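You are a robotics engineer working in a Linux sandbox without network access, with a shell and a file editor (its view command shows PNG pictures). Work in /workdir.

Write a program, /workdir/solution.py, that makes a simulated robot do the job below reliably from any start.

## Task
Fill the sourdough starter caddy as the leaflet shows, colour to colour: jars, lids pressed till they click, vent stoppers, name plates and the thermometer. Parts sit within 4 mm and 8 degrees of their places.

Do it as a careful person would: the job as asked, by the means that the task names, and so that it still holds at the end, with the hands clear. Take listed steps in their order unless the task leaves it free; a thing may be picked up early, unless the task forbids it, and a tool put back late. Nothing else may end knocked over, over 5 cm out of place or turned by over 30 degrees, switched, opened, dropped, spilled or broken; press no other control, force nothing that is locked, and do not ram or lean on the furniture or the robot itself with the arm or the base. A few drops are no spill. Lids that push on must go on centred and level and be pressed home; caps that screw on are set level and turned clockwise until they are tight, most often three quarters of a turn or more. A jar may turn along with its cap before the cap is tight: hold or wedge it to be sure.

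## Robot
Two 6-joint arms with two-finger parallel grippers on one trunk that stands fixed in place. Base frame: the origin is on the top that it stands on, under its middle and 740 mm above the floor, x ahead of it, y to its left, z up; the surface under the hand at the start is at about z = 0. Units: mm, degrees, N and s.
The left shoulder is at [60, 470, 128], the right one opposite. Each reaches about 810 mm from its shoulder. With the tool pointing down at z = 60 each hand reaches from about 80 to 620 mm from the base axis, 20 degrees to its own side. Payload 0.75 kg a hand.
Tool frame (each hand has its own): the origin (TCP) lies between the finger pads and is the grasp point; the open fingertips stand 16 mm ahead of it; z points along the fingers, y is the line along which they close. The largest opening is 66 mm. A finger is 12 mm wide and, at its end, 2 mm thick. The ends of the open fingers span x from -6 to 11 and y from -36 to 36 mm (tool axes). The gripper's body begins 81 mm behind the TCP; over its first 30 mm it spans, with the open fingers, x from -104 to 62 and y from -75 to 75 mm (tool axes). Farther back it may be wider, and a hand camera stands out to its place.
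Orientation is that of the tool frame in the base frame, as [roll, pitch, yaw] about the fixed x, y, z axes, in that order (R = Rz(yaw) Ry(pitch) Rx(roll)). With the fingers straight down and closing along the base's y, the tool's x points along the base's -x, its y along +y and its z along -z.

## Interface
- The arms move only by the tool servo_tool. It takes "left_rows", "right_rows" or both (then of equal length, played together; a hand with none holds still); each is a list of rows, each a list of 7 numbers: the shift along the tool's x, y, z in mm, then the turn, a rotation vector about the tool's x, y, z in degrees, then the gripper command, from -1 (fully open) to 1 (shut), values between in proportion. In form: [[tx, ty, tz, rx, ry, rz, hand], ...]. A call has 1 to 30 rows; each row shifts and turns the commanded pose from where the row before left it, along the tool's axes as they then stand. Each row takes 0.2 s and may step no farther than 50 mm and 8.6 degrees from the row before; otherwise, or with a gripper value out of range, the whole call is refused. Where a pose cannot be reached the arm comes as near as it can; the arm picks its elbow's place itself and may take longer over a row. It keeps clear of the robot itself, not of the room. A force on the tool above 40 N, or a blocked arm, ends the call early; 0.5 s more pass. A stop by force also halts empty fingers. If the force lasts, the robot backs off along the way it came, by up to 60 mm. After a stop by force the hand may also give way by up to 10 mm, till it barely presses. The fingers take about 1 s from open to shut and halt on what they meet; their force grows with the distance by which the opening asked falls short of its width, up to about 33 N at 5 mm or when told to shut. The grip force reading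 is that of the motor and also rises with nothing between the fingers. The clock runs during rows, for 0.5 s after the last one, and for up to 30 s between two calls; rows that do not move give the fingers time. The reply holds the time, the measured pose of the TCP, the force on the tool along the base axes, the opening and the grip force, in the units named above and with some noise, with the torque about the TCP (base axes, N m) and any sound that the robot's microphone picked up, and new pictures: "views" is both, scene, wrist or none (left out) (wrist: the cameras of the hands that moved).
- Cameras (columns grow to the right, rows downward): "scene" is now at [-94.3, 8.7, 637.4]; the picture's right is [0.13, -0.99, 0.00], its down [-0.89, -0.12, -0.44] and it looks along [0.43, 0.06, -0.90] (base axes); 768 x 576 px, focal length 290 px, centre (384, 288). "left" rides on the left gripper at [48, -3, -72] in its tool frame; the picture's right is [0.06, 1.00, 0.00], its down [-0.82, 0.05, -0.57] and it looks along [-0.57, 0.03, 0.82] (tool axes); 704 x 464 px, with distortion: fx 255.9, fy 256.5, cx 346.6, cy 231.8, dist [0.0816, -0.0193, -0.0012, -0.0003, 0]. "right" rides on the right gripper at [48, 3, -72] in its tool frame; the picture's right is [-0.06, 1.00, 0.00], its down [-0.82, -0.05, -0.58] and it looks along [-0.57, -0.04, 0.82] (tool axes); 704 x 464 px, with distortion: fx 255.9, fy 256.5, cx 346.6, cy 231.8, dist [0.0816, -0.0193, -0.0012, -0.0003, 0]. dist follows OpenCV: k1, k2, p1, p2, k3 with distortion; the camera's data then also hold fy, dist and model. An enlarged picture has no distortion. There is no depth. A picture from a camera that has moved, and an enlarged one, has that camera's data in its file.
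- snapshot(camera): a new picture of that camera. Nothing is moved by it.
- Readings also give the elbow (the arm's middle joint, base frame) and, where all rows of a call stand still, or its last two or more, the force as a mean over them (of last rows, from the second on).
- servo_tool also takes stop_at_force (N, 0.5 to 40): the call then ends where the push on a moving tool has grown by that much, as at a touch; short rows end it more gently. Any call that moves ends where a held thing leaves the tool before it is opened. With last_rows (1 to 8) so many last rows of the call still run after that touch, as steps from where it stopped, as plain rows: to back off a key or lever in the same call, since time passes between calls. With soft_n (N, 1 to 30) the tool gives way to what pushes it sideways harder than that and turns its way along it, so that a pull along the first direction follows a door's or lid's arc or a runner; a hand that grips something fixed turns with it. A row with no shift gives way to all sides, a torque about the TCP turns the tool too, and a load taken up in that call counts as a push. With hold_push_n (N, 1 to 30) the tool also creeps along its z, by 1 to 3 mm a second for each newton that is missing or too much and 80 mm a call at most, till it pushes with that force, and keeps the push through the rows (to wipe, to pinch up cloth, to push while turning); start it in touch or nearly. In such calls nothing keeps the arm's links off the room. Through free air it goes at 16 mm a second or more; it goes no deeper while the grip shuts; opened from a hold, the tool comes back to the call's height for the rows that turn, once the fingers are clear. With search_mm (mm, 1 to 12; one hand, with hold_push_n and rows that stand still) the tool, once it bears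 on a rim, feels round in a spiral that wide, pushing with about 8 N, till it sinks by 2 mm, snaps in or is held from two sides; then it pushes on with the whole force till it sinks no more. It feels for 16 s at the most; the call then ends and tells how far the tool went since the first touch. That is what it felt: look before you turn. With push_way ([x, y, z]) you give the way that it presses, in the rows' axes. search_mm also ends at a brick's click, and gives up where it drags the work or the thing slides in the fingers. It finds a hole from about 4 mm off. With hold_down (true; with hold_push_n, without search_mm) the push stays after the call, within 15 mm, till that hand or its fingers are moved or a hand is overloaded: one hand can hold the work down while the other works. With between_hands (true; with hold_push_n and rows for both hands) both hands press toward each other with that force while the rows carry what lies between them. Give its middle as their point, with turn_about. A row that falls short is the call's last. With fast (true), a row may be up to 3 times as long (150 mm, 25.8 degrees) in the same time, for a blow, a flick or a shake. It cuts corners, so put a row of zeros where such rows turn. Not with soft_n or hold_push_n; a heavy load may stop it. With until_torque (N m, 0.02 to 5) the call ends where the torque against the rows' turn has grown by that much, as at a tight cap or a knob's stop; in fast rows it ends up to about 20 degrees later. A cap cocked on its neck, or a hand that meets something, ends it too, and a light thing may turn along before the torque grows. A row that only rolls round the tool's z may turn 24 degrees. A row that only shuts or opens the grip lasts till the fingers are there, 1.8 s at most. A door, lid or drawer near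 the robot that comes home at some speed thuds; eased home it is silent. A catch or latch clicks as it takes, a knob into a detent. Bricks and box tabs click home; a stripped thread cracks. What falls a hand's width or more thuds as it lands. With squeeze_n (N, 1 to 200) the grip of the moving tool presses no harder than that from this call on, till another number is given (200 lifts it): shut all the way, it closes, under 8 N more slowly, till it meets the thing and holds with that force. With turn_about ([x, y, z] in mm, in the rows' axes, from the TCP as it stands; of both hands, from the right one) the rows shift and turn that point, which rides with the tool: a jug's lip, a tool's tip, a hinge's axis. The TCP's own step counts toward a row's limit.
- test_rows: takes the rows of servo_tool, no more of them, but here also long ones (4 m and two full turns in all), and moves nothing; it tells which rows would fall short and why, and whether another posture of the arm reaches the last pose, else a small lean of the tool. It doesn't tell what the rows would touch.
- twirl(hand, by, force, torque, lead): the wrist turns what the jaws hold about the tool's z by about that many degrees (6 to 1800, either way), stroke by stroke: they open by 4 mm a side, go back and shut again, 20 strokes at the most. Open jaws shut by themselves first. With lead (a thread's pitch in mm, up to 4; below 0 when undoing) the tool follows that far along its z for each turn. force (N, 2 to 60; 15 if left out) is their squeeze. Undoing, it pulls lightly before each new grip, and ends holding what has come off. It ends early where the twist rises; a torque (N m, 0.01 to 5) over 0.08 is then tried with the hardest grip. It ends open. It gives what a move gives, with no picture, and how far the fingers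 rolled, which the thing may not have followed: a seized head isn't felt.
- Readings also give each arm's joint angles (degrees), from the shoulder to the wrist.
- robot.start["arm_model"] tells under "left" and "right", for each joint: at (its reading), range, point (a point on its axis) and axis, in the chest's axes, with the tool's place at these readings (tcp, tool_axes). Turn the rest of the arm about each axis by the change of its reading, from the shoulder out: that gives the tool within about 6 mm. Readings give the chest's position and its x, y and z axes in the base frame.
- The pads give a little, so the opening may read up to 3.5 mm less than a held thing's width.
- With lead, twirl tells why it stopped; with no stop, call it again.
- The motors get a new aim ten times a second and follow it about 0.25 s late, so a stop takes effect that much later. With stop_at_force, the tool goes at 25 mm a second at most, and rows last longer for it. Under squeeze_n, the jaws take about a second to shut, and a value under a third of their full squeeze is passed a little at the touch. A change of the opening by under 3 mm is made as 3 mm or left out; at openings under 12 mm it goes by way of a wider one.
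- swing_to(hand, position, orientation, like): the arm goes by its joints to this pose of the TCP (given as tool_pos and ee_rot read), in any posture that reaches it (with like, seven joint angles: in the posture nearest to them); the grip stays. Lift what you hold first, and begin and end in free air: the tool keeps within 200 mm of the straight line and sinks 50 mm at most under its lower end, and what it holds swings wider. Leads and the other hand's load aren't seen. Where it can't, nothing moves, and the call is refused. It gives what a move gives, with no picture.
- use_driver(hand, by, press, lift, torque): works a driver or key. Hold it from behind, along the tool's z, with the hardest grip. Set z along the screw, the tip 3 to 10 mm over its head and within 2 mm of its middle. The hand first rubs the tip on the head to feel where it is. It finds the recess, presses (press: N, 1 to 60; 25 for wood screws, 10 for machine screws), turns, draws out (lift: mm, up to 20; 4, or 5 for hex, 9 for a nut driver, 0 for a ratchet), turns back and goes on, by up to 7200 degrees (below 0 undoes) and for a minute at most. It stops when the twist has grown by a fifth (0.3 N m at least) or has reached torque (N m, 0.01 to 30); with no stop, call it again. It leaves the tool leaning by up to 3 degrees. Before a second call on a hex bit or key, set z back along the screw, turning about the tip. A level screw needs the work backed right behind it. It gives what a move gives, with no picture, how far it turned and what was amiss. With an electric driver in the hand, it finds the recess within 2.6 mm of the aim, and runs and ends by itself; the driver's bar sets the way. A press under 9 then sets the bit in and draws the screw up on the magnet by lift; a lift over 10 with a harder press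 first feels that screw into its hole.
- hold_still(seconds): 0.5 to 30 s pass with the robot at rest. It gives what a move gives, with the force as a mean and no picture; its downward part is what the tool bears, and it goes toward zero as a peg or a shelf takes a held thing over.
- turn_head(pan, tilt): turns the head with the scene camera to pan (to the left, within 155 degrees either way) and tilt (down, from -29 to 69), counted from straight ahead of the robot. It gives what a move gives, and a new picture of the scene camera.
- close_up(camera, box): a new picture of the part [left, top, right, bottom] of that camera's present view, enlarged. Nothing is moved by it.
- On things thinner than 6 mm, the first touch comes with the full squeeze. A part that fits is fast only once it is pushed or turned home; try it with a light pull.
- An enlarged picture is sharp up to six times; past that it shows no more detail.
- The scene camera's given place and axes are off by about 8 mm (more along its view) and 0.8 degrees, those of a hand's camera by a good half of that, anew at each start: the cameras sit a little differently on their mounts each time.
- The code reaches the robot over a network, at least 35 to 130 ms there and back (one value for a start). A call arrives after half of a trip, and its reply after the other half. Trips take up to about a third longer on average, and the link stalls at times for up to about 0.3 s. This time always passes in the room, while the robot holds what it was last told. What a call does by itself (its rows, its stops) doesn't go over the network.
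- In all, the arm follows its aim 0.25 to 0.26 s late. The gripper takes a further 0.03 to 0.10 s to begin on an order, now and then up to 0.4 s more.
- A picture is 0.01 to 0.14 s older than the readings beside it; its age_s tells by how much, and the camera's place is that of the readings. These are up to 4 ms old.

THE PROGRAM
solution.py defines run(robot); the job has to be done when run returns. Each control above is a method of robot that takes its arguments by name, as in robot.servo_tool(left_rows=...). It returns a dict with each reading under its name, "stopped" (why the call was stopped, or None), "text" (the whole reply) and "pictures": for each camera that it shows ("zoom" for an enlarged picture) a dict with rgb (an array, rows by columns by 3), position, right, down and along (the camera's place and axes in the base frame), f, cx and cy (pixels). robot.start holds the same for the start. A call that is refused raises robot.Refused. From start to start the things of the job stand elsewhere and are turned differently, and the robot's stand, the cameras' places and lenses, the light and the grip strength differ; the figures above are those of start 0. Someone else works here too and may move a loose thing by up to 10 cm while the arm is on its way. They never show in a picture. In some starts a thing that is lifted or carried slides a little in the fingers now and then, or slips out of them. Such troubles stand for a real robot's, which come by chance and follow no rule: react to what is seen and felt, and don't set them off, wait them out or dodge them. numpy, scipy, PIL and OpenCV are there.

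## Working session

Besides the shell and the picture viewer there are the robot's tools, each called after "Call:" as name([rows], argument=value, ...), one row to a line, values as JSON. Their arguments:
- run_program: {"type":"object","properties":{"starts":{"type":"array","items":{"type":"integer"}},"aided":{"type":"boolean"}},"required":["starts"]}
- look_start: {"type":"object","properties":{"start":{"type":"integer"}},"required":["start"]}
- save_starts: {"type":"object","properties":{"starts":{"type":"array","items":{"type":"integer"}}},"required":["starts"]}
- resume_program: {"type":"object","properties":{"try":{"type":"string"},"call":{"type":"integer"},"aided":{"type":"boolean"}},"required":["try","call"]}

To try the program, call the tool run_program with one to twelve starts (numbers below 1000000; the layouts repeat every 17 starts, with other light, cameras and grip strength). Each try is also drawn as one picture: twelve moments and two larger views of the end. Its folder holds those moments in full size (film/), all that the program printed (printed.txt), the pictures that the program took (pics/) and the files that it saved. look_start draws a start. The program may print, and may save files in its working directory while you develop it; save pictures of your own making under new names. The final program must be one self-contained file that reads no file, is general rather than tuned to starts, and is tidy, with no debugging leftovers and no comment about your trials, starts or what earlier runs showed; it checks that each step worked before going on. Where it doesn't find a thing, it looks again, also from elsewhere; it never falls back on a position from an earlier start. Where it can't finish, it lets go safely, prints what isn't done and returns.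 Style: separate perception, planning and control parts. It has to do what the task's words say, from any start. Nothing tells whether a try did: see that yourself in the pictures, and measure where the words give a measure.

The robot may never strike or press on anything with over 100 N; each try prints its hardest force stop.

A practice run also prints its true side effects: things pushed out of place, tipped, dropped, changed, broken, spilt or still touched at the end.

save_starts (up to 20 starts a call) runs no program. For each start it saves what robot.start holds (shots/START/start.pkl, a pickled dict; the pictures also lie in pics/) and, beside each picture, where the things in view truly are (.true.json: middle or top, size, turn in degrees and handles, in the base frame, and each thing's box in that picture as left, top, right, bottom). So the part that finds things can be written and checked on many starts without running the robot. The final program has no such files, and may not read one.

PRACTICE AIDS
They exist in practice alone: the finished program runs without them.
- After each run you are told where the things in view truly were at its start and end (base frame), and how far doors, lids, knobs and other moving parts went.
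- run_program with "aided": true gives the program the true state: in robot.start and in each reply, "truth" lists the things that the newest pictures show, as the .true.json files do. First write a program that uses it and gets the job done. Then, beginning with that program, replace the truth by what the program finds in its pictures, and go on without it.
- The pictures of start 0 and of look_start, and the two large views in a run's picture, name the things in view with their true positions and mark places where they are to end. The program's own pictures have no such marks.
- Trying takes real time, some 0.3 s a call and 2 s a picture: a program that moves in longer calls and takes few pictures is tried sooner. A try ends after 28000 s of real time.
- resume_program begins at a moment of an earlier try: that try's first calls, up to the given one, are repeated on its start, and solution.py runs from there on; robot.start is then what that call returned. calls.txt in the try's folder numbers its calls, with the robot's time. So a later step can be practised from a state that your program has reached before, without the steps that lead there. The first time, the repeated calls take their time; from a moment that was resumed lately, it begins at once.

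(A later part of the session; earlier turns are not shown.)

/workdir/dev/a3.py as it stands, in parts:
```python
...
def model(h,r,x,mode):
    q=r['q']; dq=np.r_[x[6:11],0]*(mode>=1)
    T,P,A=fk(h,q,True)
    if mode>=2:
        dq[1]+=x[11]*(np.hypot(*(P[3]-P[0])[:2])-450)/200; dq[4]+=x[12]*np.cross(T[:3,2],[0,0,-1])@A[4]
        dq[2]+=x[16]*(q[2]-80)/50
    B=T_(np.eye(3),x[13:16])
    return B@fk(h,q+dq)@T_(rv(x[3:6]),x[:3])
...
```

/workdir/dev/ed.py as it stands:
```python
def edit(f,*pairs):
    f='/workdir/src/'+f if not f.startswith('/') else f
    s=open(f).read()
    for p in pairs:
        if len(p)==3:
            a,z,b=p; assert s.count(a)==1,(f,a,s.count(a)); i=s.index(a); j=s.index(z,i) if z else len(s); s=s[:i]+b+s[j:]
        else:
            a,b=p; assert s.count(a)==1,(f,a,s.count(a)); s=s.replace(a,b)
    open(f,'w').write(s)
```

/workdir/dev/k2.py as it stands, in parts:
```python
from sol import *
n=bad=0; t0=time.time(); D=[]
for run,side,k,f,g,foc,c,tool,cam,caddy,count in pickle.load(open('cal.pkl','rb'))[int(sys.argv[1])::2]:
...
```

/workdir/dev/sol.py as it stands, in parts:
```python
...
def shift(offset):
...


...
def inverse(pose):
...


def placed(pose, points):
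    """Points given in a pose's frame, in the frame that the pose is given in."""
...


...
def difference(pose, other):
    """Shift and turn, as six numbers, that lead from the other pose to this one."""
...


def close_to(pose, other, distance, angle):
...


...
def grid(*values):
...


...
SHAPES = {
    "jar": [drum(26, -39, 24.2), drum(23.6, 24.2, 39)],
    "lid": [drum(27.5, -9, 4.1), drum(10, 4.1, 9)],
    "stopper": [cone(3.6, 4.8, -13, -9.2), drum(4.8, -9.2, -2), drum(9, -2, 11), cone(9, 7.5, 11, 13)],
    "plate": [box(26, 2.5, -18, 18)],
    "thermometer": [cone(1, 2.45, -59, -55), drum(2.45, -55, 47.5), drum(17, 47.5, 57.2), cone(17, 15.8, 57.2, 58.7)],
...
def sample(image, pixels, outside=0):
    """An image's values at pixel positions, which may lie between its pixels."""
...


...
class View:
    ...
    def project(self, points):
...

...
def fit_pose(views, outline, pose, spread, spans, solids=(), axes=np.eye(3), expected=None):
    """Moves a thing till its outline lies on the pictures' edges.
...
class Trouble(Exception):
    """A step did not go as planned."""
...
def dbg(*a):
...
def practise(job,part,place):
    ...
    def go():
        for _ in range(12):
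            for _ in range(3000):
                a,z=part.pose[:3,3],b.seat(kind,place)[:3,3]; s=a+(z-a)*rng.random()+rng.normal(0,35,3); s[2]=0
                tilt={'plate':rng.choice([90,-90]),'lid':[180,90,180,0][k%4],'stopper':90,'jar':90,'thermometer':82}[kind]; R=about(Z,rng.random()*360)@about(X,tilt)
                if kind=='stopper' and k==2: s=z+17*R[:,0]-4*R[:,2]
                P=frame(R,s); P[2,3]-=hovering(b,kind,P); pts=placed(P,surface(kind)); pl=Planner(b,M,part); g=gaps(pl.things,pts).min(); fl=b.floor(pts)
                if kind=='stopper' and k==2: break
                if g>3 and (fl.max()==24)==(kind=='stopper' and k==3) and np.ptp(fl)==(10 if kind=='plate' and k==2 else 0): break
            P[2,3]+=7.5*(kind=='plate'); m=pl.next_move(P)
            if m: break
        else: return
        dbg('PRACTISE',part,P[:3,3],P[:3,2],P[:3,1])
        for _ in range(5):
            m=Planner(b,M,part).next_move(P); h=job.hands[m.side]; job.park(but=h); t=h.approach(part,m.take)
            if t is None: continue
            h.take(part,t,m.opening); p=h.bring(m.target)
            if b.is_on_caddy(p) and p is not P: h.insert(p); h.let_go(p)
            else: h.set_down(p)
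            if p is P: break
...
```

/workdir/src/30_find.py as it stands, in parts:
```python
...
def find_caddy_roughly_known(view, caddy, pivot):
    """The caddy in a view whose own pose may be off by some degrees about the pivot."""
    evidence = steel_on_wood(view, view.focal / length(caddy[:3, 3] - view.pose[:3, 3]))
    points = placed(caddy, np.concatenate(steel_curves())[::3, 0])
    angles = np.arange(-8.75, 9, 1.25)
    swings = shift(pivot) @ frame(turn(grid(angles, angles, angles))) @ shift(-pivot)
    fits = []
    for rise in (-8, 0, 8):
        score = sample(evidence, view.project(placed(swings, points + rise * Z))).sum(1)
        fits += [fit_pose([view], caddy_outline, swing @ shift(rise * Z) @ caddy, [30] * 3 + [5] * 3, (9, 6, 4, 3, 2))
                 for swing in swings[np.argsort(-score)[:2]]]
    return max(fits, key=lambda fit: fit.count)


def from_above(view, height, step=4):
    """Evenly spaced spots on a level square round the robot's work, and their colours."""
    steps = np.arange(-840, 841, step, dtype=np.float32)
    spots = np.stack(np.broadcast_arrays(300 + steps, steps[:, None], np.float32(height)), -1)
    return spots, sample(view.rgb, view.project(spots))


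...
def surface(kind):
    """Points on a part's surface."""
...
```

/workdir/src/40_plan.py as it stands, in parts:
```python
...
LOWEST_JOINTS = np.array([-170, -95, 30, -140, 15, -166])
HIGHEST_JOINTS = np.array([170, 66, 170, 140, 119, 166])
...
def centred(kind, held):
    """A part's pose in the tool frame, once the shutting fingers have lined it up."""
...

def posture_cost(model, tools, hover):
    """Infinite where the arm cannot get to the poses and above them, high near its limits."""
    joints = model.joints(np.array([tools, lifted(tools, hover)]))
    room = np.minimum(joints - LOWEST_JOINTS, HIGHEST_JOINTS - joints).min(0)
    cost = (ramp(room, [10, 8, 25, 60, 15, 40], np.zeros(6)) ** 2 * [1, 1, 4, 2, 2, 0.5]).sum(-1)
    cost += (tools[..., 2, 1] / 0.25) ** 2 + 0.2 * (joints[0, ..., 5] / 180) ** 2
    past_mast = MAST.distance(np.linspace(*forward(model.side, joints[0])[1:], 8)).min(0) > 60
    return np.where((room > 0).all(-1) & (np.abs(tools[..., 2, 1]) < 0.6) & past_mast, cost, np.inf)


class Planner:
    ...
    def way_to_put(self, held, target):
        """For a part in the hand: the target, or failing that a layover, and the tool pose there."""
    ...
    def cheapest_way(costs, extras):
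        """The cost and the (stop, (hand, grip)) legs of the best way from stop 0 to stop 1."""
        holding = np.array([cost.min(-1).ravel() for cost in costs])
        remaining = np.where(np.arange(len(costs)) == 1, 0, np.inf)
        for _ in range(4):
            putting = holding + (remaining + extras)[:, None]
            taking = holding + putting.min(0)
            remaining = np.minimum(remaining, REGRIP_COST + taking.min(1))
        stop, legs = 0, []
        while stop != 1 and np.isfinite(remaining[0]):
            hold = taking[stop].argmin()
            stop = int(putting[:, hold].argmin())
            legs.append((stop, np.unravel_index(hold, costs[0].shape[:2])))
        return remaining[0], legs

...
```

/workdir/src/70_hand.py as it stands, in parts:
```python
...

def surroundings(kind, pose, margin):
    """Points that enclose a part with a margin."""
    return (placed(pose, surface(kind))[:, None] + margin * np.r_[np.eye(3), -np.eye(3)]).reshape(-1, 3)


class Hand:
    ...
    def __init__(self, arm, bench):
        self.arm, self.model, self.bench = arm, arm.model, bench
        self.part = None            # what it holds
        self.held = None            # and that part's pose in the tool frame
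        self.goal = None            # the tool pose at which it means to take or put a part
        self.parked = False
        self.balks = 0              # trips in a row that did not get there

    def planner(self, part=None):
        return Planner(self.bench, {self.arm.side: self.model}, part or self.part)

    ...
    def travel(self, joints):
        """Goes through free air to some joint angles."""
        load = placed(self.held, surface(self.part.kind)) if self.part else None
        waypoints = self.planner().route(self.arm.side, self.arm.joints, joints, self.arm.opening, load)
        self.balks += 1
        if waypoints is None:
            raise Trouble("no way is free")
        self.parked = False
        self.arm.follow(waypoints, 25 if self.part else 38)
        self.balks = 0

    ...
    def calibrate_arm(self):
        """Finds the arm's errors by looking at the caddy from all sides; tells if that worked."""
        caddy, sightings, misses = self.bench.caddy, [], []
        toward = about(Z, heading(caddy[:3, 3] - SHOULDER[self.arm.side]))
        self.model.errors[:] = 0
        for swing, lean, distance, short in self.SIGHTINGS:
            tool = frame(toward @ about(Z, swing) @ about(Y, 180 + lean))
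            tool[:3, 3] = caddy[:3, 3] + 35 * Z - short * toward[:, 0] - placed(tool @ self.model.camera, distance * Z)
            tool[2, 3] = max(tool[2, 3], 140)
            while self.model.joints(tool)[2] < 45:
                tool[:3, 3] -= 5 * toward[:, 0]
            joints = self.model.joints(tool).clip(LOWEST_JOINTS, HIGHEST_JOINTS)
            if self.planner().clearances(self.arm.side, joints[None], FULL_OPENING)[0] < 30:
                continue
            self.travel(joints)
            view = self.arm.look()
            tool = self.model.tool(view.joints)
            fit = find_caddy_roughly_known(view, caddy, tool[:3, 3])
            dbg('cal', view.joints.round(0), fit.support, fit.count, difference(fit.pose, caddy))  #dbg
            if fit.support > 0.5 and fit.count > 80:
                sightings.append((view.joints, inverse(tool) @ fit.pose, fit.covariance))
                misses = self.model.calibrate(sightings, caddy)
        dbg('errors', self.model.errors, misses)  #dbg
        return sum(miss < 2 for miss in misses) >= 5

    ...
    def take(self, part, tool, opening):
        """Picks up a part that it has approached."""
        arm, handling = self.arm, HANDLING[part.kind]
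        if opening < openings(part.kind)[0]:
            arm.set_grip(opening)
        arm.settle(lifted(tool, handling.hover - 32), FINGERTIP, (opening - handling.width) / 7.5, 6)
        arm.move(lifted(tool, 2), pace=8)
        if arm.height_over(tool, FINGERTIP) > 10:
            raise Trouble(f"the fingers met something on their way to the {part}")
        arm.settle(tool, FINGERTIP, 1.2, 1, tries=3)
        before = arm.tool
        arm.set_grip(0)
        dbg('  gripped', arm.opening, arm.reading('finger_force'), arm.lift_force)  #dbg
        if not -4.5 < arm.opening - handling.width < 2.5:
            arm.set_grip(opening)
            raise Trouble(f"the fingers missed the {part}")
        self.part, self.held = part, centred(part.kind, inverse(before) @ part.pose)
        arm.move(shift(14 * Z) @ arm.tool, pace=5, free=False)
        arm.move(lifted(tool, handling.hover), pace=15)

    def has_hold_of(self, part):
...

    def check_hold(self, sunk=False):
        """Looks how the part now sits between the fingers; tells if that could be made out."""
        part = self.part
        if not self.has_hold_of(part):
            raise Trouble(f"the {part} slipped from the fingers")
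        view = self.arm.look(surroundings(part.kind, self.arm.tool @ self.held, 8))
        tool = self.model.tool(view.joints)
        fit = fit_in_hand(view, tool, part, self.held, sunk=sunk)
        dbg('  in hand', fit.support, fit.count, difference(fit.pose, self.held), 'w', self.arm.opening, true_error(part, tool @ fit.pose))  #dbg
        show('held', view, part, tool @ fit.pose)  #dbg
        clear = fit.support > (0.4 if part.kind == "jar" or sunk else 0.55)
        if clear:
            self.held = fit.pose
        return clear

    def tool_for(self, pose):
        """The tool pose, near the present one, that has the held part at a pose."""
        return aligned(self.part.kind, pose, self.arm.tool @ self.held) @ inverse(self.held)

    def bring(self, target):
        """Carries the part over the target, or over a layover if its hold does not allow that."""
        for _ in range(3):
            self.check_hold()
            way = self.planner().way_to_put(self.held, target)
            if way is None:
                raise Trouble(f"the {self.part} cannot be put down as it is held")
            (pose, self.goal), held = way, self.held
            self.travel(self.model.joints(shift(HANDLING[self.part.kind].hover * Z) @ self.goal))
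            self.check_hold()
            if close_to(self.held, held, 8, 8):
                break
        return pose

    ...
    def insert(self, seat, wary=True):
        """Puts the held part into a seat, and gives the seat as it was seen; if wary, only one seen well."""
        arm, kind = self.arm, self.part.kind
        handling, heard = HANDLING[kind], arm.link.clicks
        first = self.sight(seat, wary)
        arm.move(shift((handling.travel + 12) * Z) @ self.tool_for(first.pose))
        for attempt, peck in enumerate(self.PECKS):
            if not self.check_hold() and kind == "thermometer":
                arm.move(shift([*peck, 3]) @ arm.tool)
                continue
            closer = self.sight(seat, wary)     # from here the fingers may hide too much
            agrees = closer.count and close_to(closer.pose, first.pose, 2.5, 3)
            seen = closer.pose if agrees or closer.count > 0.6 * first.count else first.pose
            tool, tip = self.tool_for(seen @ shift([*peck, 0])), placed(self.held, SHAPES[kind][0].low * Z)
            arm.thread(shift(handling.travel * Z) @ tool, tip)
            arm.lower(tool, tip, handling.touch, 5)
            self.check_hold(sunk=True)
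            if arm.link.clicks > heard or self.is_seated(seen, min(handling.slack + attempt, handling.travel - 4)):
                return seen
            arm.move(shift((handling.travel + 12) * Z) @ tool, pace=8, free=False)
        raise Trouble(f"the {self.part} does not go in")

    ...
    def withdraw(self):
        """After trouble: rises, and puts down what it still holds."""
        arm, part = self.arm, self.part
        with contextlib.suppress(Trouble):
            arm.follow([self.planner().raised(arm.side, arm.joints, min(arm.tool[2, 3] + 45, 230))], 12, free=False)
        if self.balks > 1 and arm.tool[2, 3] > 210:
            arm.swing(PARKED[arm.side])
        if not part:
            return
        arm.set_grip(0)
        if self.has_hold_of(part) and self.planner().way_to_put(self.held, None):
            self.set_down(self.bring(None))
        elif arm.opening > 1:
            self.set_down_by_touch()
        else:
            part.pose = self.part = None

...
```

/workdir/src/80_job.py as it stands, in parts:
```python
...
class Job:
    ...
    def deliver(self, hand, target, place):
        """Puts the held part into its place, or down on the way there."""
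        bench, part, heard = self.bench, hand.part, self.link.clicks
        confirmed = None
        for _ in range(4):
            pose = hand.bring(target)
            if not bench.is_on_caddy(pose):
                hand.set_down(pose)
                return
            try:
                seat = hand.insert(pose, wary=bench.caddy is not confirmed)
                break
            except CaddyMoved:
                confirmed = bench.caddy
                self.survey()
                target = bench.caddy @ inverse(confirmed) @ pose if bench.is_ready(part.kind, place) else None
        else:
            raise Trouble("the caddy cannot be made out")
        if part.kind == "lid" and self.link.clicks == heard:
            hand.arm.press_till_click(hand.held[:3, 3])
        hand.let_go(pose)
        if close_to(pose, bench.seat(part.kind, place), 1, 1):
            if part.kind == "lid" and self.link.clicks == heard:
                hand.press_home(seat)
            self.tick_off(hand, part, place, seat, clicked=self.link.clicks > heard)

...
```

```bash
cd /workdir/dev; cat > _e.py <<'EOF'
from ed import edit
edit('30_find.py',('''    fits = []
    for rise in (-8, 0, 8):''','def from_above','''    fits = []
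    for offset in sorted(grid((-16, 0, 16), (-16, 0, 16), (-8, 0, 8)), key=length):
        score = sample(evidence, view.project(placed(swings, points + offset))).sum(1)
        fits += [fit_pose([view], caddy_outline, swing @ shift(offset) @ caddy, [30] * 3 + [5] * 3, (9, 6, 4, 3, 2))
                 for swing in swings[np.argsort(-score)[:2]]]
        if len(fits) >= 6 and any(fit.support > 0.8 for fit in fits):
            break
    return max(fits, key=lambda fit: fit.count)


'''),('may be off by some degrees about the pivot."""','may be off by a centimetre or two, and some degrees about the pivot."""'))
edit('70_hand.py',('        self.model.errors[:] = 0\n',''))
EOF
python3 _e.py; ../build.sh;  python3 k2.py 0 & python3 k2.py 1; wait; grep -c "cal " ../runs/028*/log.txt; grep -h "errors" ../runs/02[378]*/log.txt | awk '{print gensub(/.*\] \[/,"[",1)}' | sort | awk '{print NF}' | sort | uniq -c; grep -E "errors|cal " ../runs/028_start183/log.txt | tail -20 | cut -c1-170
```

```text
028_start181 left 1 0.27 96/365 [ 24.4 -16.3   9.    4.3  -5.5   8.1]
028_start181 left 3 0.15 59/319 [ 17.6 -11.2 -10.6   0.8  -3.8   1. ]
2 67 0.2921628418253429 [-21.4 -14.5 -11.1  -3.7  -4.3  -5.4] [11.4 18.7  6.5  3.8  3.8  7.8]
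028_start181 left 2 0.13 46/242 [ 20.2 -15.6  -8.6   4.4  -4.4   1.3]
028_start181 left 4 0.19 65/269 [ -2.7 -23.4   6.5   4.9  -4.7   3.9]
2 68 0.3568282583180596 [-23.7 -14.9  -7.9  -4.7  -5.5  -5.6] [13.8 19.7  7.6  3.2  4.3  7.3]
../runs/028_start170/log.txt:16
../runs/028_start171/log.txt:16
../runs/028_start173/log.txt:16
../runs/028_start174/log.txt:16
../runs/028_start178/log.txt:16
../runs/028_start181/log.txt:24
../runs/028_start183/log.txt:72
../runs/028_start185/log.txt:16
../runs/028_start186/log.txt:16
      8 3
      1 5
      1 6
     12 7
     37 8
240 t281 cal [-66.  40.  48.  10. 100.  59.] 0.92 215.00 [ 0.4 -0.8 -0.1 -0.3 -0.5  0.1]
240 t281 errors [ -0.7   0.1  -0.1   3.6  -0.1  12.8 -10.4   1.1  -0.5   0.6   0.5   0.5  -0.    0.2] [0.4 0.1 0.4]
254 t293 cal [-65.  39.  46.  -0.  94.  -0.] 0.53 241.30 [-23.4   2.9  -2.5  -2.5   2.7  -0. ]
256 t296 cal [-62.  40.  47. -20. 102. -60.] 0.99 205.00 [-4.4  0.2  3.   0.1  0.2 -0. ]
258 t299 cal [-57.  41.  44. -32.  92. -94.] 0.96 327.00 [-0.3  0.7  1.7 -0.5  1.  -0. ]
260 t303 cal [-78.  25.  75.  11.  66. -48.] 0.88 345.00 [ 0.7  0.9  0.8  0.1 -0.2  0.3]
262 t306 cal [-65.  42.  47.  -4. 119.  -1.] 0.99 76.70 [ 0.8 -0.4  2.4 -0.8 -1.3 -0.1]
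264 t310 cal [-52.  33.  61. -15.  77.  53.] 0.90 419.00 [-1.2  0.7  0.2  0.3 -0.1  0.3]
266 t314 cal [-74.  41.  45.  27.  93.  92.] 0.94 249.00 [-0.4 -0.7  0.7 -0.4  0.5 -0.1]
268 t316 cal [-66.  40.  48.   9. 100.  60.] 0.90 208.00 [ 0.2 -0.2  0.4 -0.1 -0.4 -0. ]
268 t316 errors [-1.   0.7 -0.6  3.3  0.2 16.1 -8.9  2.5 -0.2 -0.3 -0.9  0.1  0.1 -0.1] [4.3 0.4 0.1 0.3 0.4 0.5 0.4]
288 t331 cal [ 52.   5. 101.  -0.  74.   1.] 0.88 338.00 [-12.2  -7.7  -4.7  -3.3  -0.4   0.5]
290 t334 cal [ 58.  14.  91. -18.  88. -50.] 0.97 304.00 [ 1.4 -0.3  0.5 -0.3 -0.  -0.5]
292 t337 cal [ 67.   7. 102. -33.  79. -75.] 0.93 265.00 [ 0.  -0.2 -0.9 -0.5  0.1  0. ]
294 t341 cal [ 35. -11. 122.  15.  58. -54.] 0.87 403.00 [-1.5 -0.9 -0.9 -0.4 -0.3 -0. ]
296 t344 cal [ 54.  20.  86.  -1. 107.   3.] 0.98 172.90 [ 0.5  0.4  0.3  0.4 -0.7  0.1]
298 t348 cal [ 73.   1. 108. -17.  67.  68.] 0.90 288.00 [ 1.2  0.7  0.4 -0.  -0.3 -0.1]
300 t351 cal [ 41.   7. 101.  28.  77.  81.] 0.91 351.00 [-0.2  0.  -0.2  0.2  0.5  0.1]
302 t354 cal [52. 13. 91. 11. 85. 59.] 0.94 255.70 [-0.2  0.2  0.5 -0.1  0.2  0. ]
302 t354 errors [ -0.6   0.2  -0.3   2.7  -2.   11.7 -10.9   1.9  -0.4   0.2  -0.2  -0.1   0.1  -1. ] [0.8 0.2 0.7 0.6 0.5 0.6 0.3 0.5]
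```

```bash
cd /workdir/dev; python3 -c "
import pickle,glob
s=pickle.load(open(glob.glob('../shots/*/start.pkl')[0],'rb'))
m=s['arm_model']['left']; print(type(m), m.keys() if isinstance(m,dict) else '')
for j in m['joints'] if 'joints' in m else []: print(j['range'])
"
cat > _e.py <<'EOF'
from ed import edit
edit('70_hand.py',
('''        for swing, lean, distance, short in self.SIGHTINGS:''','''        self.model.errors[:] = 0
        for swing, lean, distance, short in self.SIGHTINGS:'''),
('''def surroundings(''','''class HoldChanged(Trouble):
    """A part has moved so far in the fingers that the way to put it must be planned anew."""


def surroundings('''),
('''        self.balks = 0              # trips in a row that did not get there
''','''        self.balks = 0              # trips in a row that did not get there
        self.doubts = 0             # looks in a row that did not show the part as it is thought to be held
'''),
('''        load = placed(self.held, surface(self.part.kind)) if self.part else None
''','''        load = placed(self.held, surface(self.part.kind)) if self.part else None
        if self.part and self.doubts:
            load = np.r_[load, load + 40 * Z]
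'''),
('''        self.part, self.held = part, centred(part.kind, inverse(before) @ part.pose)
''','''        self.part, self.held, self.doubts = part, centred(part.kind, inverse(before) @ part.pose), 0
'''),
('''        if clear:
            self.held = fit.pose
        return clear
''','''        if clear:
            self.held, self.doubts = fit.pose, 0
        self.doubts += fit.support < 0.35 and not sunk
        if self.doubts > 1:
            raise Trouble(f"it does not show how the {part} is held")
        return clear
'''),
('''    def bring(self, target):
''','''    def tool_as_planned(self, pose):
        """The same, provided that it is still near the goal and within the arm's range."""
        tool = self.tool_for(pose)
        dbg('  planned', difference(tool, self.goal), self.model.joints(tool)) if is_strained(self.model, tool) or not close_to(tool, self.goal, 20, 15) else 0  #dbg
        if is_strained(self.model, tool) or not close_to(tool, self.goal, 20, 15):
            raise HoldChanged(f"the {self.part} has moved in the fingers")
        return tool

    def bring(self, target):
'''),
('@ self.tool_for(first.pose))','@ self.tool_as_planned(first.pose))'),
('''            tool, tip = self.tool_for(seen @ shift([*peck, 0])), placed(self.held, SHAPES[kind][0].low * Z)
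''','''            tool, tip = self.tool_as_planned(seen @ shift([*peck, 0])), placed(self.held, SHAPES[kind][0].low * Z)
'''),
('''        if self.has_hold_of(part) and self.planner().way_to_put(self.held, None):''','''        if self.has_hold_of(part) and self.doubts < 2 and self.planner().way_to_put(self.held, None):'''),
)
edit('40_plan.py',
('''def posture_cost(''','''def is_strained(model, tool):
    """Whether a pose takes the joints well beyond the range that is planned with."""
    joints = model.joints(tool)
    return (np.abs(joints - joints.clip(LOWEST_JOINTS, HIGHEST_JOINTS)) > 5).any()


def posture_cost('''))
edit('80_job.py',
('''        for _ in range(4):
            pose = hand.bring(target)''','''        for _ in range(5):
            pose = hand.bring(target)'''),
('''            except CaddyMoved:''','''            except HoldChanged:
                target = pose
            except CaddyMoved:'''),
('''            raise Trouble("the caddy cannot be made out")''','''            raise Trouble(f"the {part} cannot be lined up with its place")'''))
EOF
python3 _e.py; ../build.sh
```

```text
<class 'dict'> dict_keys(['at', 'range', 'point', 'axis', 'slides', 'tcp', 'tool_axes'])
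```

```bash
cd /workdir/dev; python3 -c "
import pickle,glob
s=pickle.load(open(glob.glob('../shots/*/start.pkl')[0],'rb'))
for k in ('left','right'): print(s['start']['arm_model'][k]['range'] if 'start' in s else s['arm_model'][k]['range'])
"; grep -n -E "HoldChanged|doubts|is_strained|tool_as_planned|errors\[:\]" ../src/*.py | cut -c1-170
```

```text
[[-175.0, 175.0], [-104.0, 70.0], [0.0, 0.0], [2.0, 178.0], [-175.0, 175.0], [-105.0, 126.0], [-175.0, 175.0]]
[[-175.0, 175.0], [-104.0, 70.0], [0.0, 0.0], [2.0, 178.0], [-175.0, 175.0], [-105.0, 126.0], [-175.0, 175.0]]
../src/40_plan.py:92:def is_strained(model, tool):
../src/70_hand.py:10:class HoldChanged(Trouble):
../src/70_hand.py:35:        self.doubts = 0             # looks in a row that did not show the part as it is thought to be held
../src/70_hand.py:48:        if self.part and self.doubts:
../src/70_hand.py:95:        self.model.errors[:] = 0
../src/70_hand.py:168:        self.part, self.held, self.doubts = part, centred(part.kind, inverse(before) @ part.pose), 0
../src/70_hand.py:187:            self.held, self.doubts = fit.pose, 0
../src/70_hand.py:188:        self.doubts += fit.support < 0.35 and not sunk
../src/70_hand.py:189:        if self.doubts > 1:
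../src/70_hand.py:197:    def tool_as_planned(self, pose):
../src/70_hand.py:200:        dbg('  planned', difference(tool, self.goal), self.model.joints(tool)) if is_strained(self.model, tool) or not close_to(tool, self.goal, 20,
../src/70_hand.py:201:        if is_strained(self.model, tool) or not close_to(tool, self.goal, 20, 15):
../src/70_hand.py:202:            raise HoldChanged(f"the {self.part} has moved in the fingers")
../src/70_hand.py:260:        arm.move(shift((handling.travel + 12) * Z) @ self.tool_as_planned(first.pose))
../src/70_hand.py:268:            tool, tip = self.tool_as_planned(seen @ shift([*peck, 0])), placed(self.held, SHAPES[kind][0].low * Z)
../src/70_hand.py:311:        if self.has_hold_of(part) and self.doubts < 2 and self.planner().way_to_put(self.held, None):
../src/80_job.py:158:            except HoldChanged:
```

```bash
cd /workdir/dev; cat > _e.py <<'EOF'
from ed import edit
edit('40_plan.py',('HIGHEST_JOINTS)) > 5).any()','HIGHEST_JOINTS)) > [4, 3.5, 6, 10, 5, 7]).any()'))
EOF
python3 _e.py; cd ..; ./build.sh dev/none.py; python3 -c "import solution" && rm -rf src_029 && cp -r src src_029
```

```text
(no output)
```

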